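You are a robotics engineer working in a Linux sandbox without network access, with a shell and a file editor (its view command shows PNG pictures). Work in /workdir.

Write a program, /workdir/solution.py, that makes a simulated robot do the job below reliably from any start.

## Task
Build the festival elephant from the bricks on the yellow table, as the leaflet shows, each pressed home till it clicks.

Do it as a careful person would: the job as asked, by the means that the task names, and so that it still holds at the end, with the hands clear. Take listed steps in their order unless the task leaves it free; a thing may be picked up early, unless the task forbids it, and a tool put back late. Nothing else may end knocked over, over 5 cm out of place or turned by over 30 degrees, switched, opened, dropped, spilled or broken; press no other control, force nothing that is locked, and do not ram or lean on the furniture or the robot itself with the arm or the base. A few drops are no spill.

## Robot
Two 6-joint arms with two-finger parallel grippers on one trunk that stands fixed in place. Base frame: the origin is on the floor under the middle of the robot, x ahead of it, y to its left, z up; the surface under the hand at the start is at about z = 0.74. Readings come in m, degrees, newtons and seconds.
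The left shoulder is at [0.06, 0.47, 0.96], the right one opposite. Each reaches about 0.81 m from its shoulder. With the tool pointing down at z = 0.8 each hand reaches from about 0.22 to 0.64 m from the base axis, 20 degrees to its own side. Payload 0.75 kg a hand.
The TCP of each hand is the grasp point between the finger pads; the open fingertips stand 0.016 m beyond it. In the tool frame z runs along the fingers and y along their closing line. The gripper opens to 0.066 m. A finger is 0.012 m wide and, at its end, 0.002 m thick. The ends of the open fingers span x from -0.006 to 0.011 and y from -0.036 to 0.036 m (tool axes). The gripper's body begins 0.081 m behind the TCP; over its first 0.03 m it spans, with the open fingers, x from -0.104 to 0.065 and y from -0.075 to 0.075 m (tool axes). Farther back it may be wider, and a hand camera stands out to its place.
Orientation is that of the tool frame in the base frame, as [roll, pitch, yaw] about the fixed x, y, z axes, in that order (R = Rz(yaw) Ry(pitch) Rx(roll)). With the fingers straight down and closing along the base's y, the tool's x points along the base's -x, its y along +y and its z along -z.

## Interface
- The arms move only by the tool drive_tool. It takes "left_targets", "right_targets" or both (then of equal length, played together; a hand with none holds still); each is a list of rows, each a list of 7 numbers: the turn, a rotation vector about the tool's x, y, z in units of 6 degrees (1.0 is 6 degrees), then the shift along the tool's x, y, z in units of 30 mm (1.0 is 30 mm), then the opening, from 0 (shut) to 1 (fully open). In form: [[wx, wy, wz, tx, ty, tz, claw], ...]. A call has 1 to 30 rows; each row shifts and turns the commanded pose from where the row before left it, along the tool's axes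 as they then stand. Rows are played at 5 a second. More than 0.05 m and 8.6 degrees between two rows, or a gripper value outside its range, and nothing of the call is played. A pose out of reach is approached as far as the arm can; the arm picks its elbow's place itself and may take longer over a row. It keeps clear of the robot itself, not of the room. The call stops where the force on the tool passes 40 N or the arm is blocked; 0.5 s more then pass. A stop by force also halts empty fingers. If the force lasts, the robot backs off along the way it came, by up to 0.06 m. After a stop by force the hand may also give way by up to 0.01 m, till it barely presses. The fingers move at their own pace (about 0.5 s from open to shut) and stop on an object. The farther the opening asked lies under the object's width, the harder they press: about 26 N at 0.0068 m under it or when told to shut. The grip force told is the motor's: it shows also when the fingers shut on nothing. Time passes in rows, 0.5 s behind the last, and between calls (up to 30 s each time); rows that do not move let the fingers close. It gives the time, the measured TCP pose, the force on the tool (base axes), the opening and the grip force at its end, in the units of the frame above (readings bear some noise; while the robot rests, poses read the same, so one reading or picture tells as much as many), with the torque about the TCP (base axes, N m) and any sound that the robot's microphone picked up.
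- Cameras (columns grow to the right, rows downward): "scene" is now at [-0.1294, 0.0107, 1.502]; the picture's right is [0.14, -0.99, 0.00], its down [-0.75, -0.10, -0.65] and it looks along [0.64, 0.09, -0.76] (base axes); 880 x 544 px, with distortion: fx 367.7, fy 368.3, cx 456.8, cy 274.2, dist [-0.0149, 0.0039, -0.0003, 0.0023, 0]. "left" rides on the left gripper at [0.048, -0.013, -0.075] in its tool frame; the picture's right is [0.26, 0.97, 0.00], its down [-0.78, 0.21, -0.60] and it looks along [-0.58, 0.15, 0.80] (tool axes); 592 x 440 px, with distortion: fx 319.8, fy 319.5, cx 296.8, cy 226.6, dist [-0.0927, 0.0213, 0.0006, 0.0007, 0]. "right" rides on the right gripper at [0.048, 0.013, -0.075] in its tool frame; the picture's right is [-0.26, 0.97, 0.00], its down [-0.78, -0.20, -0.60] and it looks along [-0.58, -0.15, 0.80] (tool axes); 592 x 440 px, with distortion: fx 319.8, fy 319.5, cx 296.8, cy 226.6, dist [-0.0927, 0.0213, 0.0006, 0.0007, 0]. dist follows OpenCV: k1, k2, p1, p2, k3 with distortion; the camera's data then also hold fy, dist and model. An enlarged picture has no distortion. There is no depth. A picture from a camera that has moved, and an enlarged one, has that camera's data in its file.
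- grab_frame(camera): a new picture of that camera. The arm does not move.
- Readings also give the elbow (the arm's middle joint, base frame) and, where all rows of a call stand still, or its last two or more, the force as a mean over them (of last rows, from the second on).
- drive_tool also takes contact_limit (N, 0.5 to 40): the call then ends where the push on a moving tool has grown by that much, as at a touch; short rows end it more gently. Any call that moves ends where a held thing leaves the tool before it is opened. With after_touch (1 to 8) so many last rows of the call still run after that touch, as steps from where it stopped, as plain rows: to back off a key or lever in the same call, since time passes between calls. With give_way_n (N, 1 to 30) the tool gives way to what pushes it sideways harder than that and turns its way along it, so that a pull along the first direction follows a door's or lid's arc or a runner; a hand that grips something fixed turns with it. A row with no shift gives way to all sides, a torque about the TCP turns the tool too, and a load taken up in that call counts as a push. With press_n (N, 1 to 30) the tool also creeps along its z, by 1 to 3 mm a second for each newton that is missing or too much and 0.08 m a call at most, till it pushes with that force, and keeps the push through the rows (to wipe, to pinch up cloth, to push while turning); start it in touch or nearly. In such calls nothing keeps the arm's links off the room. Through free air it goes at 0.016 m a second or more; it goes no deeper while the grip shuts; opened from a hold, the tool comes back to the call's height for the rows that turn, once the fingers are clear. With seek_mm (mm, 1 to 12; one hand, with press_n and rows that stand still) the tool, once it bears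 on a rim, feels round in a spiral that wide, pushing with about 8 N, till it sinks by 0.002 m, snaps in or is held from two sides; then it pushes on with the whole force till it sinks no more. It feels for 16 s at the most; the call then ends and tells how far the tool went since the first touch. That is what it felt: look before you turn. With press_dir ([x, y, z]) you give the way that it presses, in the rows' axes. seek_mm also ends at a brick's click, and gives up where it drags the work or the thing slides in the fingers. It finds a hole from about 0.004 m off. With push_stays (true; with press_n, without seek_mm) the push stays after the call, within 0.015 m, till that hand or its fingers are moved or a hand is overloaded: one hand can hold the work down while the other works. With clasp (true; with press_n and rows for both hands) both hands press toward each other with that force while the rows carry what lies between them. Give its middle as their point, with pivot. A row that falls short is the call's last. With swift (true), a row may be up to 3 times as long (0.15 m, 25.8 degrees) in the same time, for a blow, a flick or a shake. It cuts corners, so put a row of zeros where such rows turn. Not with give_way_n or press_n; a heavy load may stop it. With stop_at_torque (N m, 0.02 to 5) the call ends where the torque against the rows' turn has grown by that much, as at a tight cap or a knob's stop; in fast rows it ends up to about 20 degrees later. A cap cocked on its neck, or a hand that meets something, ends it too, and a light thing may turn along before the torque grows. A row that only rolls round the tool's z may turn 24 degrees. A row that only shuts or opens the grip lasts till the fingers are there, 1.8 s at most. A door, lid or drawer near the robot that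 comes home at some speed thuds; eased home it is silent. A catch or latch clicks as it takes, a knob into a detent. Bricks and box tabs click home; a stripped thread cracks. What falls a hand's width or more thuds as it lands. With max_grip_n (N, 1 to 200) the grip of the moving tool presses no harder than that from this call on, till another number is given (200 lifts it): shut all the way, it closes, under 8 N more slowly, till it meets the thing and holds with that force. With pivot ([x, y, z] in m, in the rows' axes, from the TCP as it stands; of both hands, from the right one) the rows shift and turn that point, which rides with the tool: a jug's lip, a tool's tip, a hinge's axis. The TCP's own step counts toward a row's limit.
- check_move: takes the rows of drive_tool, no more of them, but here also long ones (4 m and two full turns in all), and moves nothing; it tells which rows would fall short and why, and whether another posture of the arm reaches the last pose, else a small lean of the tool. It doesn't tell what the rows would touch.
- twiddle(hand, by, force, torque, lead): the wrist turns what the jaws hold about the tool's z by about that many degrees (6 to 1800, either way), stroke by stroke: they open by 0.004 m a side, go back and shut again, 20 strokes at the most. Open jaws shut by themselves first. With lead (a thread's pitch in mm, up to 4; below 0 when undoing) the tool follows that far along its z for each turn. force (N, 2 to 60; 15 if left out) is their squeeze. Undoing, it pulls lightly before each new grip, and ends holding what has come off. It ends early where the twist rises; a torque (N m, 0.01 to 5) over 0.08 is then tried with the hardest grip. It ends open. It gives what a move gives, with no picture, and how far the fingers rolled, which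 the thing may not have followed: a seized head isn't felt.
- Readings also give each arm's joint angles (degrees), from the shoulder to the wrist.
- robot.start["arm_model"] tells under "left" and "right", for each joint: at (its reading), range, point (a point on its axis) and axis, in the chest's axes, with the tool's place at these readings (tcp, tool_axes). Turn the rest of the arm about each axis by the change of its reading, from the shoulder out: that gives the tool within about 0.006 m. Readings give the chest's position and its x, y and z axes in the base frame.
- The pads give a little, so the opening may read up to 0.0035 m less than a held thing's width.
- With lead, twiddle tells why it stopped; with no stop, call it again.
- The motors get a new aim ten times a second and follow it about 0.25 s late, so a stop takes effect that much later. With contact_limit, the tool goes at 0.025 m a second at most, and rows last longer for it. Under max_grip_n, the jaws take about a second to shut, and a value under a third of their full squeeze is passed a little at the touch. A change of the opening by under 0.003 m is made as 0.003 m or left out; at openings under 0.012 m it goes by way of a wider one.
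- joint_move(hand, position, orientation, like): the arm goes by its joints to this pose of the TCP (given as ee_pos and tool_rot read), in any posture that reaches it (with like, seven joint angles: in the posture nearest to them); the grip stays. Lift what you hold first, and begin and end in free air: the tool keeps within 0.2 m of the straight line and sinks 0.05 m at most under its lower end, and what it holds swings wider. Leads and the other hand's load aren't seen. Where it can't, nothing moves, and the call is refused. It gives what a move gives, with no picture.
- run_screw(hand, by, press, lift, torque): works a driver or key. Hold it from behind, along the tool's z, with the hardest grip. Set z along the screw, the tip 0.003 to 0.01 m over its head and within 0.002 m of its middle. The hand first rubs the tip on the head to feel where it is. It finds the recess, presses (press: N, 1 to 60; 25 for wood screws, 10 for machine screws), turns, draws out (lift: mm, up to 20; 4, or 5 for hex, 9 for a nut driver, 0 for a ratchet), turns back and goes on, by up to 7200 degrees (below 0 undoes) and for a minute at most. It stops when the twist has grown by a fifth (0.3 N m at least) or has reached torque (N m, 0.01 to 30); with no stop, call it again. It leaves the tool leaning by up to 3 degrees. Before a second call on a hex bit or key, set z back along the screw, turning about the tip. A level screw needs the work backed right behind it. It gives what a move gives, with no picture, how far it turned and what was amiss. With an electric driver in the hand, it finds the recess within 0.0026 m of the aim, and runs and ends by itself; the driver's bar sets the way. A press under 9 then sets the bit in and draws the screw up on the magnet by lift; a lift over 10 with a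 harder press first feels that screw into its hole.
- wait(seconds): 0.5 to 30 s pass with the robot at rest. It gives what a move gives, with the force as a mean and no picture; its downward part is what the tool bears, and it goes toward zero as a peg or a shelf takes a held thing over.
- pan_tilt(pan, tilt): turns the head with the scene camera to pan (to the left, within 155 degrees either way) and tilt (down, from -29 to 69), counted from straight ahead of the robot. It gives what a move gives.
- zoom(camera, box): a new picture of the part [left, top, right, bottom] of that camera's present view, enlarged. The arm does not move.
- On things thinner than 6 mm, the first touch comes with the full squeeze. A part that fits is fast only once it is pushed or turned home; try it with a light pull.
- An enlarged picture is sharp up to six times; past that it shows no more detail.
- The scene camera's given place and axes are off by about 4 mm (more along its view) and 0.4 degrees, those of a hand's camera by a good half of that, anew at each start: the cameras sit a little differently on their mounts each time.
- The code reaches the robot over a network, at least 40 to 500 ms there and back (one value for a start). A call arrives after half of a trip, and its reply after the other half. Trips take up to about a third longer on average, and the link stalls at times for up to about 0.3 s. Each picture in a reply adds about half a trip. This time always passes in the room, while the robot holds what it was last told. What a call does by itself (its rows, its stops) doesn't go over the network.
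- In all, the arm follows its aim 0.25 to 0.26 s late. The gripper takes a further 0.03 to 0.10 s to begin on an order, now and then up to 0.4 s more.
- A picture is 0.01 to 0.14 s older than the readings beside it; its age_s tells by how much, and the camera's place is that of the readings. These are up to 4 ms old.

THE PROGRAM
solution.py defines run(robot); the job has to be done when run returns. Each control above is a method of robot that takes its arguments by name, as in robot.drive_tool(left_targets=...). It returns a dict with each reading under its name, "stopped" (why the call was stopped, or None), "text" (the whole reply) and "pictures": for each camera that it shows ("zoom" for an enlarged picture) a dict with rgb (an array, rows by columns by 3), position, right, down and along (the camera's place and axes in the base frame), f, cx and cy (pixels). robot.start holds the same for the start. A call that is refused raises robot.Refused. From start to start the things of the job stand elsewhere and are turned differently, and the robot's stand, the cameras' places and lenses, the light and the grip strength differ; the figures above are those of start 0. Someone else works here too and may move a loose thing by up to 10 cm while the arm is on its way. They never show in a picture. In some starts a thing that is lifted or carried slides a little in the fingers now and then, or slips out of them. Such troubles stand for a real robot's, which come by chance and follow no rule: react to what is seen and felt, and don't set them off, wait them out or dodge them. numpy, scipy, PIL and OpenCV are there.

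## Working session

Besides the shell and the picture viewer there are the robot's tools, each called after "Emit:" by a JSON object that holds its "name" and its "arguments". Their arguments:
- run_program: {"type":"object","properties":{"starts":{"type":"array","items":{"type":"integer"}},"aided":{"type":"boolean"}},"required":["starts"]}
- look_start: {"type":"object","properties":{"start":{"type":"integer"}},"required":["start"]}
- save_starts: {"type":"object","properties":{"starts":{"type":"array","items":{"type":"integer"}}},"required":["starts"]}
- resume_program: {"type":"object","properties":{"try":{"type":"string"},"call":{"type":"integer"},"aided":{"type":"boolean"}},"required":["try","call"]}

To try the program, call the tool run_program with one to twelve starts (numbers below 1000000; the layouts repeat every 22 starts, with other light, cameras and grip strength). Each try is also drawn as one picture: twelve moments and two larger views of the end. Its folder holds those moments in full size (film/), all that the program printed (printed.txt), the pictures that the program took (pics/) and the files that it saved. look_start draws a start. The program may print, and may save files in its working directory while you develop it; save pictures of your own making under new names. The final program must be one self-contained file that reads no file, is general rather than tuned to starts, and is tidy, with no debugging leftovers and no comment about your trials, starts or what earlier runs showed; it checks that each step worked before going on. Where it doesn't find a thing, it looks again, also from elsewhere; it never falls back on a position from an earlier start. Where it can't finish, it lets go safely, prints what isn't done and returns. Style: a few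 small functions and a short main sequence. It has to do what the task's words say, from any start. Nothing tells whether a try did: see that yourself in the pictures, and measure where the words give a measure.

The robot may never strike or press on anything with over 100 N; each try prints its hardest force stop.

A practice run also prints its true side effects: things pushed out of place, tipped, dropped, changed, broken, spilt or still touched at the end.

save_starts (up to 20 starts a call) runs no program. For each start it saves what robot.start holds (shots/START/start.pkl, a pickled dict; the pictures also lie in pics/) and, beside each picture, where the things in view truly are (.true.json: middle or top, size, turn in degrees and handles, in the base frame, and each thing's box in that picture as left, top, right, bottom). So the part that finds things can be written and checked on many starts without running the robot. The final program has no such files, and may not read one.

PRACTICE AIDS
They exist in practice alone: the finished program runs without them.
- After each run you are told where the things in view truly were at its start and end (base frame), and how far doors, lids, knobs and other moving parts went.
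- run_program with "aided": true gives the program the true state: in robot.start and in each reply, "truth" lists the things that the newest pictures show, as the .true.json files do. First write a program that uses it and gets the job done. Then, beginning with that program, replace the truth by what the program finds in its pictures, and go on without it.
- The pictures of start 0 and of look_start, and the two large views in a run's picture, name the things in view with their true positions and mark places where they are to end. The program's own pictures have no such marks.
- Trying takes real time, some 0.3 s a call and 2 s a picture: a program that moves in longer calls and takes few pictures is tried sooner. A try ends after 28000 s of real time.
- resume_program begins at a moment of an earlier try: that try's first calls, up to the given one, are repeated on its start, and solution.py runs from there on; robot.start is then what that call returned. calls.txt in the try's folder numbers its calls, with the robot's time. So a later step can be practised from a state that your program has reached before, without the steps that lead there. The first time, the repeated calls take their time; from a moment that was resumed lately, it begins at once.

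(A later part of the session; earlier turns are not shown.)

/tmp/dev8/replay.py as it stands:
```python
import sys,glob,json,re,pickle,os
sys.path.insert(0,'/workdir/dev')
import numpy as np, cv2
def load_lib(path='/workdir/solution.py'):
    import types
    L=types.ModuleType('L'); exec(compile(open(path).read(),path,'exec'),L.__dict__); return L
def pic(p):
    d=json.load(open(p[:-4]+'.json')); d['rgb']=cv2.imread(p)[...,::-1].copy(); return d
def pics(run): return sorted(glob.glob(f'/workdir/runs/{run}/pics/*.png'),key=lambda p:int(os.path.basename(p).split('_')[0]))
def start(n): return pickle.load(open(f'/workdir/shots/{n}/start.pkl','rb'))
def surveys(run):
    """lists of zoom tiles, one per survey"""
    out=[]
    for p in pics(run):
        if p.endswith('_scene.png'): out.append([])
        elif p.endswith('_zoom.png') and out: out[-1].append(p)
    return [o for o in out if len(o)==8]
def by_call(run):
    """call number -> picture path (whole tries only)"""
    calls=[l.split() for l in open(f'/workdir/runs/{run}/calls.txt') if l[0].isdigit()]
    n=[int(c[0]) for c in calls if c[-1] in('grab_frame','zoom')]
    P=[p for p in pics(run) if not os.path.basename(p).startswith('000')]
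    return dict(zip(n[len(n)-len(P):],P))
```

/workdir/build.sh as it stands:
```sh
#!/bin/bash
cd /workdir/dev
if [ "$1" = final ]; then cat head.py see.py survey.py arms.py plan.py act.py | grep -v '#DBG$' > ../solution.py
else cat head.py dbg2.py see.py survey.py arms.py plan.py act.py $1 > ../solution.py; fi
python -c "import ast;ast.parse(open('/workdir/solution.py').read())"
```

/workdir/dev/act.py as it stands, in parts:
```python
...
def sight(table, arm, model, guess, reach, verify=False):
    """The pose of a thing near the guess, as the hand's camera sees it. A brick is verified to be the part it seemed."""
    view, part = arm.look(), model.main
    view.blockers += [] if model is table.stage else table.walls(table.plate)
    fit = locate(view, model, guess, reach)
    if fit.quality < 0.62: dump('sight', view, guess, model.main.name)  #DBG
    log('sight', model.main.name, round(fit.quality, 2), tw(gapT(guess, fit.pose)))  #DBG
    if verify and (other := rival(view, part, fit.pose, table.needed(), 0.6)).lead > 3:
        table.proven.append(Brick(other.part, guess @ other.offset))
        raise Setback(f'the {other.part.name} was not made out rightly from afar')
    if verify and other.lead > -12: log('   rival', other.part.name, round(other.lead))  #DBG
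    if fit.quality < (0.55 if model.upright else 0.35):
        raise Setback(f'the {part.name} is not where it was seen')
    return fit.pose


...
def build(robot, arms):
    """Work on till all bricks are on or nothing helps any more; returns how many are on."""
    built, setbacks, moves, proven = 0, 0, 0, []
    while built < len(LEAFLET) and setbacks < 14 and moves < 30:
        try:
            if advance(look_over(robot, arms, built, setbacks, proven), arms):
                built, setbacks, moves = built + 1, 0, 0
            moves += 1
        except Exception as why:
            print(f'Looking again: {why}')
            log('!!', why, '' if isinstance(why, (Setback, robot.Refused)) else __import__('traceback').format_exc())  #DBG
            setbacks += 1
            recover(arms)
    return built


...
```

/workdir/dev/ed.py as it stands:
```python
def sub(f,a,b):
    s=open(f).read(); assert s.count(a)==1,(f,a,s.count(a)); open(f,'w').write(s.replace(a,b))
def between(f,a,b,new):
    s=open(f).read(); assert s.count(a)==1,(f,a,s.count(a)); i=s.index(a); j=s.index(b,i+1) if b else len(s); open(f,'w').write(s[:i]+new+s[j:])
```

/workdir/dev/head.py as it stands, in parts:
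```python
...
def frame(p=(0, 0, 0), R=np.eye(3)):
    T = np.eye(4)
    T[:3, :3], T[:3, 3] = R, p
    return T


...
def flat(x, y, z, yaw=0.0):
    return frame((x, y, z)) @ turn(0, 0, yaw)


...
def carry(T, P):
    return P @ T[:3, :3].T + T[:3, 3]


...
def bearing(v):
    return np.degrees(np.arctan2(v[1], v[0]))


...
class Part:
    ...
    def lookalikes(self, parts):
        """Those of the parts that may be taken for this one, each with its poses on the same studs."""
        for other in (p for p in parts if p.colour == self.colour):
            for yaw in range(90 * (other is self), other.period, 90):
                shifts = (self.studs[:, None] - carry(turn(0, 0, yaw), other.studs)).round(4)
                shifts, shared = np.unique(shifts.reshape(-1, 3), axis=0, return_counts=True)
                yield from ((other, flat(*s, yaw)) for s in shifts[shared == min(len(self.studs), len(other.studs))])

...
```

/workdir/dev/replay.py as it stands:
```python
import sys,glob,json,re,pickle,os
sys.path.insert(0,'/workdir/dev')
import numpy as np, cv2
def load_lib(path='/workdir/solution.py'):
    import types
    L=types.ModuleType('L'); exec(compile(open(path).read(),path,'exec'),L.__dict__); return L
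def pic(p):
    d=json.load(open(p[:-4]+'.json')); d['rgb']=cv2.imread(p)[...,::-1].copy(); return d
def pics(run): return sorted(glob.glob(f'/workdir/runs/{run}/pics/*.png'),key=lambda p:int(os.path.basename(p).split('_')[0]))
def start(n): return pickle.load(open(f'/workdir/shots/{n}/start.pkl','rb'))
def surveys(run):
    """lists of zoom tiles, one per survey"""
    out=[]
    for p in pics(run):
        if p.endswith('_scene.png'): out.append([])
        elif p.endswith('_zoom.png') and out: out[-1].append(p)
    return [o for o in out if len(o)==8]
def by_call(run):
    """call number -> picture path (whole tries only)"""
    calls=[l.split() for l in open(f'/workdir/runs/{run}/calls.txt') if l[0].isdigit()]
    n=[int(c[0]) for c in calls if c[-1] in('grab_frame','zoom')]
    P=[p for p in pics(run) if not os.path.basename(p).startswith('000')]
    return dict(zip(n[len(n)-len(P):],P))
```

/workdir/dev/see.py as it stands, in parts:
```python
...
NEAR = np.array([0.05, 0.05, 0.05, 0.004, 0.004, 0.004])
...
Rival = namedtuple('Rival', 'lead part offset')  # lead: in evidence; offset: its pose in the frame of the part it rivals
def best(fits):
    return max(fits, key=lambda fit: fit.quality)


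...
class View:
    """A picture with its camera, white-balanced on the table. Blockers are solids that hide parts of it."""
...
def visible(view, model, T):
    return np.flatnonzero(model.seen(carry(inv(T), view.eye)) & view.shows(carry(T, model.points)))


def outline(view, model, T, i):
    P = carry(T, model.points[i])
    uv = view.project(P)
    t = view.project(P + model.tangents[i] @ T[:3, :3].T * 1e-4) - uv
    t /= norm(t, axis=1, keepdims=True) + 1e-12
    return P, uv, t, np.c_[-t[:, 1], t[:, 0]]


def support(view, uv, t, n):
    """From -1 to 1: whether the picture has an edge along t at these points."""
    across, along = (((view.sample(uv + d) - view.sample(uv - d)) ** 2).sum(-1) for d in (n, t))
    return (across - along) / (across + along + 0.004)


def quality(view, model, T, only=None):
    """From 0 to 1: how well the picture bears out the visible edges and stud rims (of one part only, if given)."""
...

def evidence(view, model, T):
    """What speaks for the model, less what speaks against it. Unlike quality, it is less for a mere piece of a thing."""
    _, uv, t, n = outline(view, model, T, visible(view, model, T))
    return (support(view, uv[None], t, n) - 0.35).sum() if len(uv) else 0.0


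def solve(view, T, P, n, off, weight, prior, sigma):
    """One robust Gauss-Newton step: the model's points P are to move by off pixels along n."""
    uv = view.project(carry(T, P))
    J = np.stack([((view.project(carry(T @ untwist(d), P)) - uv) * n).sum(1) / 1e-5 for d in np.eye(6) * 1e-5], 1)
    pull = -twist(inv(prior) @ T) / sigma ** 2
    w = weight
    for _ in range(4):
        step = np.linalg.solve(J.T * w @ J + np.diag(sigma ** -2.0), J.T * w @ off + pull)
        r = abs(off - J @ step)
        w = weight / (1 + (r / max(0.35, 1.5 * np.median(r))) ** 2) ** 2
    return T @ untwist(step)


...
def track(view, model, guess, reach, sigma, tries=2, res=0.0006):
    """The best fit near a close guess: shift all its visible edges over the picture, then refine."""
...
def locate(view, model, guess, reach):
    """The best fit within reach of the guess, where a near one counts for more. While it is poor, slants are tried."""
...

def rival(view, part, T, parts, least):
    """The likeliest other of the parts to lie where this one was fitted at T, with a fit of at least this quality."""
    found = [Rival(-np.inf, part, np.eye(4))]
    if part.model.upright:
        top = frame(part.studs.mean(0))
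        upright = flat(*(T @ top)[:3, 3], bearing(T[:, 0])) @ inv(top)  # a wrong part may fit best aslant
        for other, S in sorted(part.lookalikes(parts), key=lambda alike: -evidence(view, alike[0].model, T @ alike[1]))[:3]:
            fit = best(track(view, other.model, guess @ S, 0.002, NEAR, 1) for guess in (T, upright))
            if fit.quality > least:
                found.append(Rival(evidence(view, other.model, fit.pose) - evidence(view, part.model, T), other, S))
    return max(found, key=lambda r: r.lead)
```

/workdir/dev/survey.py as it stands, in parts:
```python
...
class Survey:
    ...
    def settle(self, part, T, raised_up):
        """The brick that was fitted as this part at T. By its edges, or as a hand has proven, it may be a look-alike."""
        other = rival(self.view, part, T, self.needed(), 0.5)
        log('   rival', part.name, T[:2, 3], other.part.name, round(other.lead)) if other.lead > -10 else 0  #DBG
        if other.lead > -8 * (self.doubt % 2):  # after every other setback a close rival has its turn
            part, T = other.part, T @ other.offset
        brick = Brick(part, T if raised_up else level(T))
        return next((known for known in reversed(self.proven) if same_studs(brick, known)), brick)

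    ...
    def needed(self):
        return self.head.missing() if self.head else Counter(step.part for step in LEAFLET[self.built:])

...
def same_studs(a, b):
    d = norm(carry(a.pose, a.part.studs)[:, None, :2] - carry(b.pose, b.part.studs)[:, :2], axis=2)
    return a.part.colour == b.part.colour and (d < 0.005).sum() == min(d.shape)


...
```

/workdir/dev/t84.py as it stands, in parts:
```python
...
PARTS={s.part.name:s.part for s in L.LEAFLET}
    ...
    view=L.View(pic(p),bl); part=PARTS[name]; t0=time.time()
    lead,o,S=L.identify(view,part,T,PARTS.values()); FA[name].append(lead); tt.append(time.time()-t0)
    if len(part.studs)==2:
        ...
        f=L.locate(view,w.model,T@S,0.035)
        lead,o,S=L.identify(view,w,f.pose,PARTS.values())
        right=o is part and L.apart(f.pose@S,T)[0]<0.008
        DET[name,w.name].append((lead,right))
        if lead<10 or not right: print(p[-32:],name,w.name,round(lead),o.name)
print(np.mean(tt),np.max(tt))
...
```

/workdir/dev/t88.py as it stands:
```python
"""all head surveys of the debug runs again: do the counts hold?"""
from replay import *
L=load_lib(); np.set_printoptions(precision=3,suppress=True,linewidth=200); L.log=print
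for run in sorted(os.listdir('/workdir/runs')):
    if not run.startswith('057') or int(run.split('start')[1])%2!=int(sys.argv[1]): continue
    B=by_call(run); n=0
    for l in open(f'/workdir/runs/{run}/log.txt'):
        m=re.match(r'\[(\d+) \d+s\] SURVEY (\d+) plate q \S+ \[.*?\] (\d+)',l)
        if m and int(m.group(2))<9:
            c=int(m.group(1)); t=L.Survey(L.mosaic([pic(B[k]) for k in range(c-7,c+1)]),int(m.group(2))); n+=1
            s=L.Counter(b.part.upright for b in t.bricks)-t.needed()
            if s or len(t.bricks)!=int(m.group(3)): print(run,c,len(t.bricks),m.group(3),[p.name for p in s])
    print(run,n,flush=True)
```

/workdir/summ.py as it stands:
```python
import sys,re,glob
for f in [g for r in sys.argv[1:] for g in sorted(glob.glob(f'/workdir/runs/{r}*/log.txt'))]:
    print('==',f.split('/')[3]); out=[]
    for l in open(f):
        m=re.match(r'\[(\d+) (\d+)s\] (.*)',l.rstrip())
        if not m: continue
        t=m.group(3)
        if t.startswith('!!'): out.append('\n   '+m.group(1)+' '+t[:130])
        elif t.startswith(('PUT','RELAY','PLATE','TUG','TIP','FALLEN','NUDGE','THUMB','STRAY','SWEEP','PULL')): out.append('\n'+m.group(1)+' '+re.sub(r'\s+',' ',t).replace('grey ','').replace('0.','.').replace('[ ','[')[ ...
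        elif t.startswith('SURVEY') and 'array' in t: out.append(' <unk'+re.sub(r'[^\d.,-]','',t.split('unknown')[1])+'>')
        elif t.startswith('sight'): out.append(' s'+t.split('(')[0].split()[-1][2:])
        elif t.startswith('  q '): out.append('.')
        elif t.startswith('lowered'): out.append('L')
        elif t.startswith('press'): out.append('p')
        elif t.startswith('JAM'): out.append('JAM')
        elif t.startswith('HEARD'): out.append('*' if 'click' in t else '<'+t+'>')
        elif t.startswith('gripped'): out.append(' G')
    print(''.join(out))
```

Emit:
{"name": "run_program", "arguments": {"starts": [20,21,1102,1118,42,43,40,46]}}

```text
start 20: the program ran to its end; ended at 1118 s after 820 calls; force stops 0; side effects: none; picture: runs/067_start20/film.png
truly, at the start (base frame, m): green base plate middle [0.473, 0.049, 0.745], turned -176.0 degrees; grey two-by-two brick middle [0.541, 0.295, 0.752], turned 50.0 degrees; grey two-by-two brick middle [0.467, -0.061, 0.752], turned 8.0 degrees; grey two-by-six brick middle [0.606, -0.092, 0.752], turned -160.0 degrees; grey two-by-two sloped brick middle [0.242, 0.166, 0.752], turned 18.0 degrees; grey one-by-two brick middle [0.62, 0.034, 0.752], turned -110.0 degrees; red two-by-four brick middle [0.587, -0.242, 0.752], turned -46.0 degrees; grey two-by-four brick middle [0.451, -0.372, 0.752], turned -104.0 degrees; pink two-by-four brick middle [0.342, -0.004, 0.752], turned 92.0 degrees; grey two-by-two sloped brick middle [0.508, 0.191, 0.752], turned -45.0 degrees; blue two-by-two brick middle [0.439, 0.273, 0.752], turned -158.0 degrees; orange round brick middle [0.268, -0.092, 0.752], turned 52.0 degrees
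truly, at the end (base frame, m): green base plate middle [0.413, 0.195, 0.745], turned -176.0 degrees; grey two-by-two brick middle [0.365, 0.192, 0.758], turned 94.0 degrees; grey two-by-two brick middle [0.429, 0.196, 0.758], turned 94.0 degrees; grey two-by-six brick middle [0.397, 0.194, 0.777], turned 4.0 degrees; grey two-by-two sloped brick middle [0.242, 0.166, 0.752], turned 18.0 degrees; grey one-by-two brick middle [0.62, 0.034, 0.752], turned -110.0 degrees; red two-by-four brick middle [0.587, -0.242, 0.752], turned -46.0 degrees; grey two-by-four brick middle [0.451, -0.372, 0.752], turned -104.0 degrees; pink two-by-four brick middle [0.342, -0.004, 0.752], turned 92.0 degrees; grey two-by-two sloped brick middle [0.477, 0.199, 0.758], turned 4.0 degrees; blue two-by-two brick middle [0.441, 0.344, 0.752], turned -109.0 degrees; orange round brick middle [0.268, -0.092, 0.752], turned 52.0 degrees
Looking again: the grey slope was not made out rightly from afar
Looking again: the grey slope was not made out rightly from afar
Looking again: the grey slope was not made out rightly from afar
Looking again: the grey 1x2 is not to be seen
Looking again: the grey 1x2 is not to be seen
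Looking again: the grey 1x2 is not to be seen
Looking again: the grey 1x2 is not to be seen
Looking again: the grey 1x2 is not to be seen
Looking again: the grey 1x2 is not to be seen
Looking again: the grey 1x2 is not to be seen
Looking again: the grey 1x2 is not to be seen
Looking again: the grey 1x2 is not to be seen
Looking again: the grey 1x2 is not to be seen
Looking again: the grey 1x2 is not where it was seen
Not done: the grey 1x2 is not on; the red 2x4 is not on; the grey 2x4 is not on; the pink 2x4 is not on; the grey slope is not on; the blue 2x2 is not on; the orange round is not on

start 21: the program ran to its end; ended at 840 s after 916 calls; force stops 0; side effects: none; picture: runs/067_start21/film.png
truly, at the start (base frame, m): green base plate middle [0.568, -0.207, 0.745], turned -17.0 degrees; grey two-by-two brick middle [0.649, 0.199, 0.752], turned -30.0 degrees; grey two-by-two brick middle [0.537, -0.329, 0.752], turned 25.0 degrees; grey two-by-six brick middle [0.567, 0.246, 0.752], turned -72.0 degrees; grey two-by-two sloped brick middle [0.632, 0.122, 0.752], turned -37.0 degrees; grey one-by-two brick middle [0.492, 0.243, 0.752], turned -61.0 degrees; red two-by-four brick middle [0.505, 0.049, 0.752], turned 149.0 degrees; grey two-by-four brick middle [0.34, -0.196, 0.752], turned -71.0 degrees; pink two-by-four brick middle [0.352, -0.075, 0.752], turned -94.0 degrees; grey two-by-two sloped brick middle [0.444, -0.037, 0.752], turned 112.0 degrees; blue two-by-two brick middle [0.501, 0.376, 0.752], turned -104.0 degrees; orange round brick middle [0.376, 0.035, 0.752], turned 82.0 degrees
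truly, at the end (base frame, m): green base plate middle [0.473, -0.291, 0.745], turned -17.0 degrees; grey two-by-two brick middle [0.458, -0.287, 0.758], turned 163.0 degrees; grey two-by-two brick middle [0.519, -0.305, 0.758], turned -107.0 degrees; grey two-by-six brick middle [0.488, -0.296, 0.777], turned 163.0 degrees; grey two-by-two sloped brick middle [0.427, -0.278, 0.816], turned 163.0 degrees; grey one-by-two brick middle [0.42, -0.275, 0.777], turned 73.0 degrees; grey two-by-four brick middle [0.443, -0.282, 0.797], turned 163.0 degrees; pink two-by-four brick middle [0.458, -0.287, 0.816], turned -107.0 degrees; grey two-by-two sloped brick middle [0.412, -0.273, 0.758], turned 163.0 degrees; blue two-by-two brick middle [0.504, -0.301, 0.816], turned 163.0 degrees; orange round brick middle [0.504, -0.301, 0.835], turned -17.0 degrees
Looking again: the grey 2x2 is not where it was seen
Looking again: the right hand was stopped: stopped (right hand): the held thing left the tool; the commanded pose is now the measured one
Looking again: the left hand was stopped: stopped in row 6 (left hand): the held thing left the tool; the commanded pose is now the measured one
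The elephant is built.

start 1102: the program ran to its end; ended at 808 s after 895 calls; force stops 0; side effects: none; picture: runs/067_start1102/film.png
truly, at the start (base frame, m): green base plate middle [0.439, -0.247, 0.745], turned -105.0 degrees; grey two-by-two brick middle [0.599, 0.141, 0.752], turned 63.0 degrees; grey two-by-two brick middle [0.577, -0.164, 0.752], turned -54.0 degrees; grey two-by-six brick middle [0.474, 0.311, 0.752], turned 111.0 degrees; grey two-by-two sloped brick middle [0.569, 0.246, 0.752], turned -70.0 degrees; grey one-by-two brick middle [0.359, 0.421, 0.752], turned -140.0 degrees; red two-by-four brick middle [0.497, -0.056, 0.752], turned -106.0 degrees; grey two-by-four brick middle [0.474, 0.073, 0.752], turned -173.0 degrees; pink two-by-four brick middle [0.347, 0.184, 0.752], turned -22.0 degrees; grey two-by-two sloped brick middle [0.389, 0.022, 0.752], turned -11.0 degrees; blue two-by-two brick middle [0.624, 0.255, 0.752], turned 79.0 degrees; orange round brick middle [0.548, 0.055, 0.752], turned -28.0 degrees
truly, at the end (base frame, m): green base plate middle [0.433, -0.249, 0.745], turned -105.0 degrees; grey two-by-two brick middle [0.437, -0.233, 0.758], turned 75.0 degrees; grey two-by-two brick middle [0.42, -0.295, 0.758], turned -15.0 degrees; grey two-by-six brick middle [0.428, -0.264, 0.777], turned 75.0 degrees; grey two-by-two sloped brick middle [0.444, -0.202, 0.816], turned 75.0 degrees; grey one-by-two brick middle [0.446, -0.195, 0.777], turned 165.0 degrees; red two-by-four brick middle [0.424, -0.28, 0.797], turned -105.0 degrees; grey two-by-four brick middle [0.44, -0.218, 0.797], turned 76.0 degrees; pink two-by-four brick middle [0.436, -0.233, 0.816], turned 166.0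 degrees; grey two-by-two sloped brick middle [0.449, -0.187, 0.758], turned 75.0 degrees; blue two-by-two brick middle [0.424, -0.28, 0.816], turned 75.0 degrees; orange round brick middle [0.424, -0.28, 0.835], turned -14.0 degrees
Looking again: a thing seems to have moved
The elephant is built.

start 1118: the program ran to its end; ended at 832 s after 781 calls; force stops 0; side effects: none; picture: runs/067_start1118/film.png
truly, at the start (base frame, m): green base plate middle [0.484, 0.053, 0.745], turned -90.0 degrees; grey two-by-two brick middle [0.607, 0.091, 0.752], turned -155.0 degrees; grey two-by-two brick middle [0.612, 0.004, 0.752], turned 6.0 degrees; grey two-by-six brick middle [0.461, 0.192, 0.752], turned -40.0 degrees; grey two-by-two sloped brick middle [0.744, 0.349, 0.752], turned -5.0 degrees; grey one-by-two brick middle [0.482, 0.276, 0.752], turned 84.0 degrees; red two-by-four brick middle [0.486, -0.265, 0.752], turned -138.0 degrees; grey two-by-four brick middle [0.461, -0.145, 0.752], turned 92.0 degrees; pink two-by-four brick middle [0.691, -0.132, 0.752], turned 14.0 degrees; grey two-by-two sloped brick middle [0.381, 0.015, 0.752], turned 110.0 degrees; blue two-by-two brick middle [0.31, 0.194, 0.752], turned -82.0 degrees; orange round brick middle [0.3, 0.052, 0.752], turned 134.0 degrees
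truly, at the end (base frame, m): green base plate middle [0.428, 0.217, 0.745], turned -90.0 degrees; grey two-by-two brick middle [0.428, 0.169, 0.758], turned 180.0 degrees; grey two-by-two brick middle [0.428, 0.233, 0.758], turned 0.0 degrees; grey two-by-six brick middle [0.428, 0.201, 0.777], turned -90.0 degrees; grey two-by-two sloped brick middle [0.428, 0.265, 0.816], turned 90.0 degrees; grey one-by-two brick middle [0.428, 0.273, 0.777], turned 0.0 degrees; red two-by-four brick middle [0.428, 0.185, 0.796], turned -90.0 degrees; grey two-by-four brick middle [0.428, 0.249, 0.797], turned 90.0 degrees; pink two-by-four brick middle [0.428, 0.233, 0.816], turned 180.0 degrees; grey two-by-two sloped brick middle [0.428, 0.281, 0.758], turned 90.0 degrees; blue two-by-two brick middle [0.428, 0.185, 0.816], turned -90.0 degrees; orange round brick middle [0.428, 0.185, 0.835], turned 90.0 degrees
The elephant is built.

start 42: the program ran to its end; ended at 714 s after 796 calls; force stops 0; side effects: none; picture: runs/067_start42/film.png
truly, at the start (base frame, m): green base plate middle [0.473, 0.049, 0.745], turned -176.0 degrees; grey two-by-two brick middle [0.541, 0.295, 0.752], turned 50.0 degrees; grey two-by-two brick middle [0.467, -0.061, 0.752], turned 8.0 degrees; grey two-by-six brick middle [0.606, -0.092, 0.752], turned -160.0 degrees; grey two-by-two sloped brick middle [0.242, 0.166, 0.752], turned 18.0 degrees; grey one-by-two brick middle [0.62, 0.034, 0.752], turned -110.0 degrees; red two-by-four brick middle [0.587, -0.242, 0.752], turned -46.0 degrees; grey two-by-four brick middle [0.451, -0.372, 0.752], turned -104.0 degrees; pink two-by-four brick middle [0.342, -0.004, 0.752], turned 92.0 degrees; grey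 two-by-two sloped brick middle [0.508, 0.191, 0.752], turned -45.0 degrees; blue two-by-two brick middle [0.439, 0.273, 0.752], turned -158.0 degrees; orange round brick middle [0.268, -0.092, 0.752], turned 52.0 degrees
truly, at the end (base frame, m): green base plate middle [0.414, 0.197, 0.745], turned -176.0 degrees; grey two-by-two brick middle [0.366, 0.194, 0.758], turned 94.0 degrees; grey two-by-two brick middle [0.43, 0.198, 0.758], turned 94.0 degrees; grey two-by-six brick middle [0.398, 0.196, 0.777], turned 4.0 degrees; grey two-by-two sloped brick middle [0.462, 0.2, 0.816], turned 4.0 degrees; red two-by-four brick middle [0.382, 0.195, 0.797], turned -176.0 degrees; pink two-by-four brick middle [0.43, 0.198, 0.816], turned 94.0 degrees; blue two-by-two brick middle [0.382, 0.195, 0.816], turned -86.0 degrees; orange round brick middle [0.382, 0.195, 0.835], turned 94.0 degrees
The elephant is built.

start 43: the program ran to its end; ended at 913 s after 811 calls; force stops 0; side effects: none; picture: runs/067_start43/film.png
truly, at the start (base frame, m): green base plate middle [0.568, -0.207, 0.745], turned -17.0 degrees; grey two-by-two brick middle [0.649, 0.199, 0.752], turned -30.0 degrees; grey two-by-two brick middle [0.537, -0.329, 0.752], turned 25.0 degrees; grey two-by-six brick middle [0.567, 0.246, 0.752], turned -72.0 degrees; grey two-by-two sloped brick middle [0.632, 0.122, 0.752], turned -37.0 degrees; grey one-by-two brick middle [0.492, 0.243, 0.752], turned -61.0 degrees; red two-by-four brick middle [0.505, 0.049, 0.752], turned 149.0 degrees; grey two-by-four brick middle [0.34, -0.196, 0.752], turned -71.0 degrees; pink two-by-four brick middle [0.352, -0.075, 0.752], turned -94.0 degrees; grey two-by-two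 sloped brick middle [0.444, -0.037, 0.752], turned 112.0 degrees; blue two-by-two brick middle [0.501, 0.376, 0.752], turned -104.0 degrees; orange round brick middle [0.376, 0.035, 0.752], turned 82.0 degrees
truly, at the end (base frame, m): green base plate middle [0.475, -0.296, 0.745], turned -17.0 degrees; grey two-by-two brick middle [0.46, -0.291, 0.758], turned 163.0 degrees; grey two-by-two brick middle [0.521, -0.31, 0.758], turned -17.0 degrees; grey two-by-six brick middle [0.49, -0.3, 0.777], turned 163.0 degrees; grey two-by-two sloped brick middle [0.429, -0.281, 0.816], turned 163.0 degrees; grey one-by-two brick middle [0.422, -0.279, 0.777], turned 73.0 degrees; grey two-by-four brick middle [0.445, -0.286, 0.797], turned 163.0 degrees; pink two-by-four brick middle [0.46, -0.291, 0.816], turned -107.0 degrees; grey two-by-two sloped brick middle [0.414, -0.276, 0.758], turned 163.0 degrees; blue two-by-two brick middle [0.506, -0.305, 0.816], turned 163.0 degrees; orange round brick middle [0.506, -0.305, 0.835], turned -17.0 degrees
The elephant is built.

start 40: the program ran to its end; ended at 1116 s after 864 calls; force stops 0; side effects: none; picture: runs/067_start40/film.png
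truly, at the start (base frame, m): green base plate middle [0.484, 0.053, 0.745], turned -90.0 degrees; grey two-by-two brick middle [0.607, 0.091, 0.752], turned -155.0 degrees; grey two-by-two brick middle [0.612, 0.004, 0.752], turned 6.0 degrees; grey two-by-six brick middle [0.461, 0.192, 0.752], turned -40.0 degrees; grey two-by-two sloped brick middle [0.745, 0.349, 0.752], turned -5.0 degrees; grey one-by-two brick middle [0.482, 0.276, 0.752], turned 84.0 degrees; red two-by-four brick middle [0.486, -0.265, 0.752], turned -138.0 degrees; grey two-by-four brick middle [0.461, -0.145, 0.752], turned 92.0 degrees; pink two-by-four brick middle [0.691, -0.132, 0.752], turned 14.0 degrees; grey two-by-two sloped brick middle [0.381, 0.015, 0.752], turned 110.0 degrees; blue two-by-two brick middle [0.31, 0.194, 0.752], turned -82.0 degrees; orange round brick middle [0.3, 0.052, 0.752], turned 134.0 degrees
truly, at the end (base frame, m): green base plate middle [0.439, 0.209, 0.745], turned -89.0 degrees; grey two-by-two brick middle [0.439, 0.161, 0.758], turned -179.0 degrees; grey two-by-two brick middle [0.438, 0.225, 0.758], turned 1.0 degrees; grey two-by-six brick middle [0.439, 0.193, 0.777], turned -89.0 degrees; grey two-by-two sloped brick middle [0.438, 0.257, 0.816], turned 90.0 degrees; grey one-by-two brick middle [0.438, 0.265, 0.777], turned 1.0 degrees; red two-by-four brick middle [0.439, 0.177, 0.796], turned -89.0 degrees; grey two-by-four brick middle [0.438, 0.241, 0.797], turned 91.0 degrees; pink two-by-four brick middle [0.438, 0.225, 0.816], turned -179.0 degrees; grey two-by-two sloped brick middle [0.438, 0.273, 0.758], turned 91.0 degrees; blue two-by-two brick middle [0.439, 0.177, 0.816], turned -89.0 degrees; orange round brick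 middle [0.439, 0.177, 0.835], turned 91.0 degrees
Looking again: a thing seems to have moved
The elephant is built.

start 46: the program ran to its end; ended at 974 s after 973 calls; force stops 0; side effects: none; picture: runs/067_start46/film.png
truly, at the start (base frame, m): green base plate middle [0.439, -0.247, 0.745], turned -105.0 degrees; grey two-by-two brick middle [0.599, 0.141, 0.752], turned 63.0 degrees; grey two-by-two brick middle [0.577, -0.164, 0.752], turned -54.0 degrees; grey two-by-six brick middle [0.474, 0.311, 0.752], turned 111.0 degrees; grey two-by-two sloped brick middle [0.569, 0.246, 0.752], turned -70.0 degrees; grey one-by-two brick middle [0.359, 0.421, 0.752], turned -140.0 degrees; red two-by-four brick middle [0.497, -0.056, 0.752], turned -106.0 degrees; grey two-by-four brick middle [0.474, 0.073, 0.752], turned -173.0 degrees; pink two-by-four brick middle [0.347, 0.184, 0.752], turned -22.0 degrees; grey two-by-two sloped brick middle [0.389, 0.022, 0.752], turned -11.0 degrees; blue two-by-two brick middle [0.624, 0.255, 0.752], turned 79.0 degrees; orange round brick middle [0.548, 0.055, 0.752], turned -28.0 degrees
truly, at the end (base frame, m): green base plate middle [0.431, -0.256, 0.745], turned -105.0 degrees; grey two-by-two brick middle [0.435, -0.24, 0.758], turned 75.0 degrees; grey two-by-two brick middle [0.419, -0.302, 0.758], turned -15.0 degrees; grey two-by-six brick middle [0.427, -0.271, 0.777], turned -105.0 degrees; grey two-by-two sloped brick middle [0.444, -0.209, 0.816], turned 75.0 degrees; grey one-by-two brick middle [0.446, -0.202, 0.777], turned 165.0 degrees; red two-by-four brick middle [0.423, -0.287, 0.797], turned -105.0 degrees; grey two-by-four brick middle [0.439, -0.225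, 0.797], turned 75.0 degrees; pink two-by-four brick middle [0.435, -0.24, 0.816], turned 165.0 degrees; grey two-by-two sloped brick middle [0.448, -0.194, 0.758], turned 75.0 degrees; blue two-by-two brick middle [0.423, -0.287, 0.816], turned 75.0 degrees; orange round brick middle [0.422, -0.287, 0.835], turned -15.0 degrees
Looking again: a thing seems to have moved
Looking again: a thing seems to have moved
The elephant is built.
```

```bash
cd /workdir && grep -n -E "rival|!!|RELAY|PUT|SURVEY|sight grey (1x2|slope)" runs/067_start20/log.txt | sed -n 14,52p | cut -c1-170; grep -c JAM runs/067*/log.txt; grep -h rival runs/067*/log.txt | grep -v "\[.*\].*\[" | head -20
```

```text
47:[124 153s] SURVEY 1 plate q 0.93 [0.413 0.193] 9 [] unknown []
48:[124 153s] RELAY grey 2x2 [ 0.462 -0.065] roll 0 right t0 [0.282 0.052]
57:[151 183s]    rival grey 1x2 [0.53  0.385] grey slope 13
58:[151 184s] SURVEY 1 plate q 0.93 [0.413 0.193] 9 [] unknown []
60:[153 187s] PUT 1 grey 2x2 left [0.286 0.055]
76:[191 223s]    rival grey slope [0.537 0.388] grey 1x2 -5
77:[191 224s] SURVEY 2 plate q 0.92 [0.413 0.192] 8 [] unknown []
78:[191 224s] RELAY grey 2x6 [ 0.603 -0.098] roll 0 right t-30 [0.426 0.068]
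88:[221 255s]    rival grey 1x2 [0.53  0.385] grey slope 13
89:[221 256s] SURVEY 2 plate q 0.93 [0.413 0.192] 8 [] unknown []
91:[223 259s] PUT 2 grey 2x6 left [0.43  0.068]
112:[268 307s]    rival grey slope [0.537 0.388] grey 1x2 -8
113:[268 308s] SURVEY 3 plate q 0.87 [0.412 0.192] 7 [] unknown []
115:[270 311s] PUT 3 grey slope left [0.537 0.388]
116:[273 313s] sight grey slope 0.79 (-1.2 0.0 0.1 | -0.2 -0.2 0.4)
117:[275 315s] sight grey slope 0.76 (0.3 0.2 -0.2 | 0.2 0.1 0.1)
119:[277 316s] sight grey slope 0.72 (0.0 0.0 0.0 | 0.0 0.0 0.0)
134:[316 353s] SURVEY 4 plate q 0.86 [0.412 0.191] 6 [] unknown []
136:[319 357s] sight grey 1x2 0.78 (-0.1 0.1 -1.0 | -0.3 -1.1 0.4)
137:[319 357s] !! the grey slope was not made out rightly from afar 
138:[335 370s] SURVEY 4 plate q 0.86 [0.412 0.191] 6 [] unknown []
142:[342 387s] RELAY grey 1x2 [0.234 0.157] roll 0 left t20 [0.298 0.1  ]
143:[345 389s] sight grey 1x2 0.58 (-1.7 4.6 0.7 | 1.7 -4.1 -0.5)
144:[345 390s] !! the grey slope was not made out rightly from afar 
145:[361 402s] SURVEY 4 plate q 0.86 [0.412 0.191] 6 [] unknown []
148:[365 415s] RELAY grey 1x2 [0.233 0.164] roll 0 left t20 [0.298 0.1  ]
149:[368 417s] sight grey 1x2 0.61 (-3.3 -2.9 -0.0 | -1.4 1.5 0.2)
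150:[368 417s] !! the grey slope was not made out rightly from afar 
151:[384 429s] SURVEY 4 plate q 0.86 [0.412 0.191] 6 [] unknown []
165:[415 482s] !! the grey 1x2 is not to be seen 
166:[424 490s] SURVEY 4 plate q 0.86 [0.412 0.191] 6 [] unknown []
179:[455 551s] !! the grey 1x2 is not to be seen 
180:[464 559s] SURVEY 4 plate q 0.86 [0.412 0.191] 6 [] unknown []
195:[495 607s] !! the grey 1x2 is not to be seen 
196:[504 616s] SURVEY 4 plate q 0.86 [0.412 0.191] 6 [] unknown []
208:[535 681s] !! the grey 1x2 is not to be seen 
209:[544 688s] SURVEY 4 plate q 0.86 [0.412 0.191] 6 [] unknown []
220:[575 742s] !! the grey 1x2 is not to be seen 
221:[584 751s] SURVEY 4 plate q 0.86 [0.412 0.191] 6 [] unknown []
runs/067_start1102/log.txt:0
runs/067_start1118/log.txt:0
runs/067_start20/log.txt:0
runs/067_start21/log.txt:0
runs/067_start40/log.txt:0
runs/067_start42/log.txt:0
runs/067_start43/log.txt:0
runs/067_start46/log.txt:0
[341 370s]    rival grey slope -6
```

```bash
cd /workdir && sed -n 135p runs/067_start20/log.txt; sed -n 139,141p runs/067_start20/log.txt | cut -c1-200; cd dev; cat > t90.py <<'E'
from replay import *
B=by_call(sys.argv[1]); cv2.imwrite('/tmp/a.png',np.hstack([cv2.imread(B[int(c)]) for c in sys.argv[2:]]))
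E
python t90.py 067_start20 319 345 368
```

```text
[316 353s] TUG grey 1x2 [0.617 0.028] left t-40 yaw 0 True [-0.121  0.047]
[337 377s]    stray grey 1x2 0.53 (3.5 5.2 49.9 | 17.8 21.9 91.3)
[337 379s] SWEEP left [0.427 0.163] []
[341 385s] SWEEP left [0.227 0.042] [('grey 1x2', array([0.234, 0.157, 0.74 ]))]
```

View /tmp/a.png

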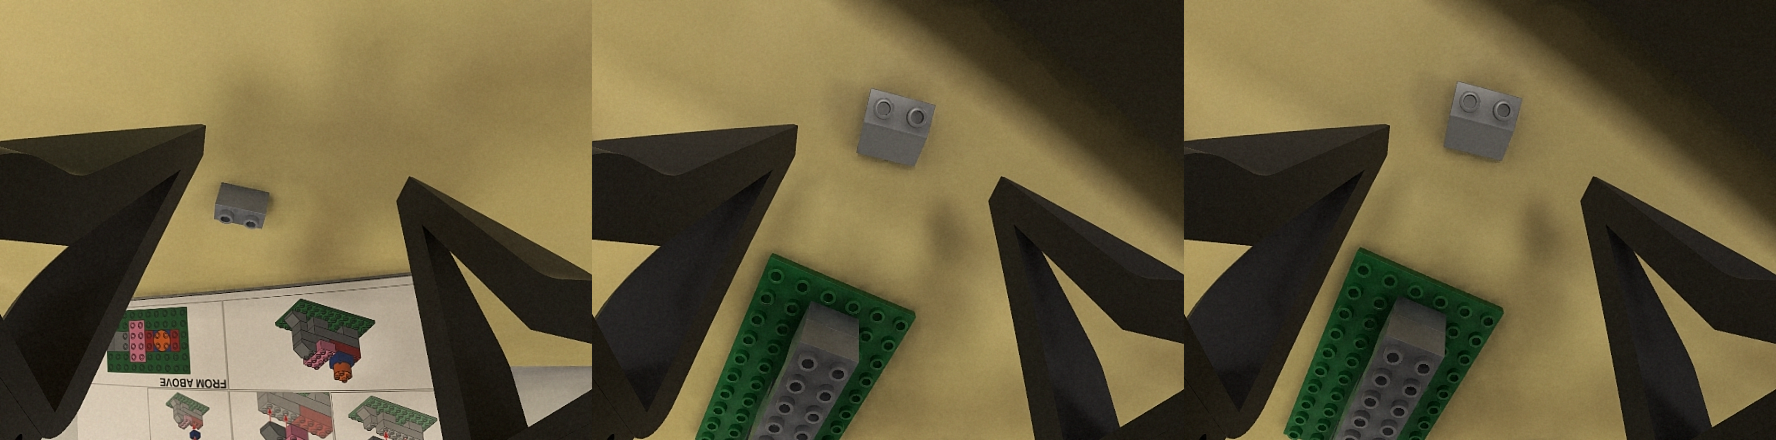

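```bash
cd /workdir/dev && cat > t91.py <<'E'
from replay import *
L=load_lib(); PARTS={s.part.name:s.part for s in L.LEAFLET}
view=L.View(pic(by_call('067_start20')[319])); part=PARTS['grey 1x2']
fit=L.best([L.locate(view,part.model,L.flat(0.617,0.028,L.TABLE,y),0.035) for y in(159,)])
print(fit.quality,L.rival(view,part,fit.pose,PARTS.values(),0.6)[0])
E
python t91.py; cat > e75.py <<'E'
from ed import *
between('see.py','def evidence(','def solve(','''def evidence(view, thing, other):
    """What speaks for a model at its pose, less what speaks against it, where its edges are not also the other's."""
    (P, uv, t, n), (_, shared, _, _) = (outline(view, model, T, visible(view, model, T)) for model, T in (thing, other))
    own = norm(uv[:, None] - shared, axis=2).min(1, initial=np.inf) > 0.0018 * view.f[0] / carry(view.inverse, P)[:, 2]
    return (support(view, uv[None], t, n)[0, own] - 0.35).sum() if own.any() else 0.0


''')
between('see.py','def rival(',None,'''def rival(view, part, T, parts, least):
    """The likeliest other of the parts to lie where this one was fitted at T, with a fit of at least this quality."""

    def lead(other, pose):
        return evidence(view, (other.model, pose), (part.model, T)) - evidence(view, (part.model, T), (other.model, pose))

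    found = [Rival(-np.inf, part, np.eye(4))]
    if part.model.upright:
        top = frame(part.studs.mean(0))
        upright = flat(*(T @ top)[:3, 3], bearing(T[:, 0])) @ inv(top)  # a wrong part may fit best aslant
        for other, S in sorted(part.lookalikes(parts), key=lambda alike: -lead(alike[0], T @ alike[1]))[:3]:
            fit = best(track(view, other.model, guess @ S, 0.002, NEAR, 1) for guess in (T, upright))
            found += [Rival(lead(other, fit.pose), other, S)] * int(fit.quality > least)
    return max(found, key=lambda r: r.lead)
''')
sub('survey.py','(d < 0.005).sum()','(d < 0.0075).sum()')
sub('survey.py','rival(self.view, part, T, self.needed(), 0.5)','rival(self.view, part, T, (self.head or self).needed(), 0.5)')
sub('act.py','''            setbacks += 1
''','''            setbacks += 1
            proven = proven if setbacks % 5 else []  # a hand may be wrong too
''')
E
PYTHONPATH=. python e75.py && cd .. && ./build.sh && cd dev && python t91.py && sed -i 's/L.identify(view,part,T,PARTS.values())/L.rival(view,part,T,PARTS.values(),0.6)/; s/L.identify(view,w,f.pose,PARTS.values())/L.rival(view,w,f.pose,PARTS.values(),0.6)/; s/round(lead)/np.round(lead)/' t84.py; python t84.py 1 > /tmp/o1 2>&1 & python t84.py 2 > /tmp/o2 2>&1; wait; cat /tmp/o1 /tmp/o2
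```

```text
0.778035486620241 18.48249
0.778035486620241 0.0
s/057_start458/pics/797_left.png grey slope grey 1x2 0.0 grey slope
s/057_start462/pics/638_left.png grey slope grey 1x2 10.0 grey slope
0.34303012015713247 0.6858043670654297
grey 1x2 17 max -13.0 med -16.0
grey 2x2 49 max -12.0 med -35.0
grey 2x4 23 max -12.0 med -37.0
grey 2x6 23 max -53.0 med -93.0
grey slope 45 max 0.0 med -34.0
('grey 1x2', 'grey slope') 34 min [13.5  1. ] p10 [14.56  1.  ] med [20.64  1.  ] right 1.0
('grey slope', 'grey 1x2') 45 min [0. 1.] p10 [20.51  1.  ] med [34.69  1.  ] right 1.0
('grey slope', 'grey slope') 45 min [29.71  1.  ] p10 [41.78  1.  ] med [52.03  1.  ] right 1.0
s/057_start458/pics/799_left.png grey slope grey 1x2 0.0 grey slope
s/057_start462/pics/640_left.png grey slope grey 1x2 0.0 grey slope
0.33349736811409536 0.6405677795410156
grey 1x2 17 max -13.0 med -16.0
grey 2x2 40 max -16.0 med -35.0
grey 2x4 22 max -12.0 med -36.0
grey 2x6 22 max -45.0 med -82.0
grey slope 41 max 0.0 med -24.0
('grey 1x2', 'grey slope') 34 min [13.03  1.  ] p10 [14.42  1.  ] med [22.9  1. ] right 1.0
('grey slope', 'grey 1x2') 41 min [0. 1.] p10 [19.17  1.  ] med [24.18  1.  ] right 1.0
('grey slope', 'grey slope') 41 min [33.85  1.  ] p10 [40.92  1.  ] med [52.56  1.  ] right 1.0
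```

```bash
cd /workdir/dev && cat > e76.py <<'E'
from ed import *
sub('act.py','0.6)).lead > 3:','0.6)).lead > 6:')
sub('survey.py','other.lead > -8 * (self.doubt % 2):','other.lead > (-3 if self.doubt % 2 else 2):')
E
PYTHONPATH=. python e76.py && cd .. && ./build.sh && cd dev && sed -i "s/run.startswith('057')/run.startswith('067')/" t88.py; timeout 560 python t88.py 0 > /tmp/o1 & timeout 560 python t88.py 1 > /tmp/o2; wait; cat /tmp/o1 /tmp/o2
```

```text
067_start1102 19
   rival grey 1x2 [0.738 0.347] grey slope 19
   rival grey 1x2 [0.738 0.347] grey slope 19
   rival grey 1x2 [0.738 0.347] grey slope 19
   rival grey 1x2 [0.384 0.004] grey slope 47
   rival grey 1x2 [0.738 0.347] grey slope 20
   rival grey 1x2 [0.384 0.004] grey slope 47
   rival grey 1x2 [0.738 0.347] grey slope 20
   rival grey 1x2 [0.384 0.004] grey slope 46
   rival grey 1x2 [0.738 0.347] grey slope 19
   rival grey 1x2 [0.384 0.004] grey slope 46
   rival grey 1x2 [0.738 0.347] grey slope 19
   rival grey 1x2 [0.384 0.004] grey slope 46
   rival grey 1x2 [0.738 0.347] grey slope 19
   rival grey 1x2 [0.384 0.004] grey slope 47
   rival grey 1x2 [0.738 0.347] grey slope 19
   rival grey 1x2 [0.384 0.004] grey slope 47
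   rival grey 1x2 [0.738 0.347] grey slope 20
   rival grey 1x2 [0.384 0.004] grey slope 47
   rival grey 1x2 [0.738 0.347] grey slope 19
067_start1118 20
   rival grey slope [0.537 0.388] grey 1x2 -9
   rival grey 1x2 [0.53  0.385] grey slope 9
   rival grey slope [0.537 0.388] grey 1x2 -9
   rival grey 1x2 [0.53  0.385] grey slope 10
   rival grey slope [0.537 0.388] grey 1x2 -10
   rival grey 1x2 [0.53  0.385] grey slope 10
067_start20 24
067_start40 20
067_start42 18
067_start46 20
067_start21 19
067_start43 17
```

```bash
cd /workdir && python summ.py 067_start21 067_start46 | cut -c1-150; cd dev; for i in 0 2 5 7 18 20; do python sim.py $i 2>&1 | tail -1; done
```

```text
== 067_start21

12 RELAY 2x2 [.537 -.331] roll 0 right t0 [.586 -.444]: s85 s01
   16 !! the grey 2x2 is not where it was seen
32 RELAY 2x2 [.476 -.279] roll 0 right t0 [.41 -.428]: s84 s84 s82 G
59 PLATE right [.565 -.208] t-12 [-.095 -.092]: s9 s88
81 PUT 0 2x2 right [.41 -.43]: s8 s81 s79 G....Lp.*p
120 RELAY 2x2 [.652 .201] roll 0 left t-30 [.298 .02 ]: s78 s81 s82 G s87
150 PUT 1 2x2 right [.297 .025]: s83 s83 s82 G.....Lp..Lp.*p
200 RELAY 2x6 [.567 .248] roll 0 left t0 [.298 .004]: s82 s84 s85 G s86
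229 PUT 2 2x6 right [.295 .007]: s89 s9 s88 G.....Lp...Lp.p.pp*p
287 RELAY slope [.444 -.037] roll 0 right t-10 [.442 -.092]: s77 s76 s75 G s84
317 PUT 3 slope right [.444 -.09 ]: s78 s78 s76 G....Lp.pp*p
359 RELAY 1x2 [.494 .245] roll 0 left t0 [.298 .004]: s76 s77 s75 G s82
389 PUT 4 1x2 right [.293 .011]: s78 s79 s77 G....Lp*p
427 RELAY red 2x4 [.506 .05 ] roll 0 left t-20 [.298 .004]: s8 s79 s82 G s81
457 PUT 5 red 2x4 right [.298 .006]: s85 s87 s84 G......Lp.p.ppp*p s8
511 PUT 6 2x4 right [.338 -.196]: s83 s83 s81 G.....Lp...
   545 !! the right hand was stopped: stopped (right hand): the held thing left the tool; the commanded pose is now the measured one
563 SWEEP right [.488 -.266] [('2x4', array([.431, -.28 , .789]))]:
565 PUT 6 2x4 right [.431 -.28 ]: s91 s91 s87 G.....Lp......Lp.ppp*p s78
630 PUT 7 pink 2x4 right [.35 -.074]: s87 s85 s82 G.....Lp.*p
673 RELAY slope [.634 .123] roll 0 left t-30 [.426 -.076]: s72 s75 s77 G s77
703 PUT 8 slope right [.426 -.076]: s78 s78 s77 G.....Lp.*p
746 RELAY blue 2x2 [.505 .38 ] roll 0 left t0 [.298 .004]: s82 s84 s82 G
   755 !! the left hand was stopped: stopped in row 6 (left hand): the held thing left the tool; the commanded pose is now the measured o
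771 RELAY blue 2x2 [.498 .354] roll 0 left t0 [.298 .004]: s82 s81 s84 G s75
801 PUT 9 blue 2x2 right [.299 .006]: s89 s88 s84 G.....Lp.*p
844 RELAY orange round [.376 .036] roll 0 left t0 [.346 -.012]: s82 s81 s75 G s76
874 PUT 10 orange round right [.348 -.011]: s84 s84 s8 G.....Lp*p
== 067_start46

12 RELAY 2x2 [.572 -.158] roll 0 right t-10 [.554 -.252]: s78
   14 !! a thing seems to have moved
30 RELAY 2x2 [.572 -.158] roll 0 right t-10 [.554 -.252]: s79 s77 s76 G s84
59 PUT 0 2x2 right [.548 -.253]: s79 s78 s75 G.....Lp.p*p
102 RELAY 2x2 [.593 .147] roll 0 left t-20 [.41 -.06]: s82
   104 !! a thing seems to have moved
120 RELAY 2x2 [.593 .147] roll 0 left t-20 [.41 -.06]: s83 s81 s77 G s82
149 PUT 1 2x2 right [.41 -.056]: s79 s78 s77 G......Lp.p*p
195 RELAY 2x6 [.468 .317] roll 0 left t10 [.314 -.06 ]: s87 s87 s87 G s81
225 PUT 2 2x6 right [.321 -.066]: s82 s81 s84 G....Lp.p.p*p
269 RELAY slope [.383 .027] roll 0 left t0 [.33 -.012]: s75 s77 s72 G s76
299 PUT 3 slope right [.333 -.01 ]: s72 s72 s73 G......Lp.*p
346 RELAY 1x2 [.352 .427] roll 0 left t0 [.298 .02 ]: s81 s79 s71 G s75
376 PUT 4 1x2 right [.3 .024]: s76 s73 s74 G...Lp.p.p.....Lp....Lppp*p
450 RELAY red 2x4 [.492 -.051] roll 0 right t-10 [.442 -.092]: s84 s83 s82 G s76
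480 PUT 5 red 2x4 right [.442 -.092]: s84 s83 s84 G.....Lp.p.p*p
527 RELAY 2x4 [.468 .078] roll 0 left t-10 [.362 -.028]: s86 s84 s81 G s76
557 PUT 6 2x4 right [.365 -.025]: s79 s77 s76 G......Lp.pp*p
605 RELAY pink 2x4 [.341 .189] roll 0 left t0 [.33 .004]: s86 s84 s82 G s78
635 PUT 7 pink 2x4 right [.334 .006]: s85 s83 s81 G....Lp.*p
675 RELAY slope [.562 .252] roll 0 left t0 [.33 .004]: s72 s74 s67 G s77
705 PUT 8 slope right [.332 .005]: s72 s72 s71 G....Lp.p....Lp.....Lp..Lp.....Lp...Lp...Lp*p
825 RELAY blue 2x2 [.618 .261] roll 0 left t-20 [.378 -.028]: s88 s84 s83 G s76
855 PUT 9 blue 2x2 right [.38 -.025]: s82 s81 s8 s83 G.....Lp.*p
900 RELAY orange round [.541 .061] roll 0 left t-30 [.41 -.06]: s76 s72 s73 G s74
930 PUT 10 orange round right [.411 -.059]: s8 s78 s77 s77 G.....Lp*p
0 OK 21 4s PLATE18
2 OK 22 2s 
5 OK 21 4s PLATE21
7 OK 22 6s PLATE22 TUG-40 TUG-25 TUG-25
18 OK 23 5s PLATE17 TUG-50 TUG-40 TUG-40
KeyError: 20
```

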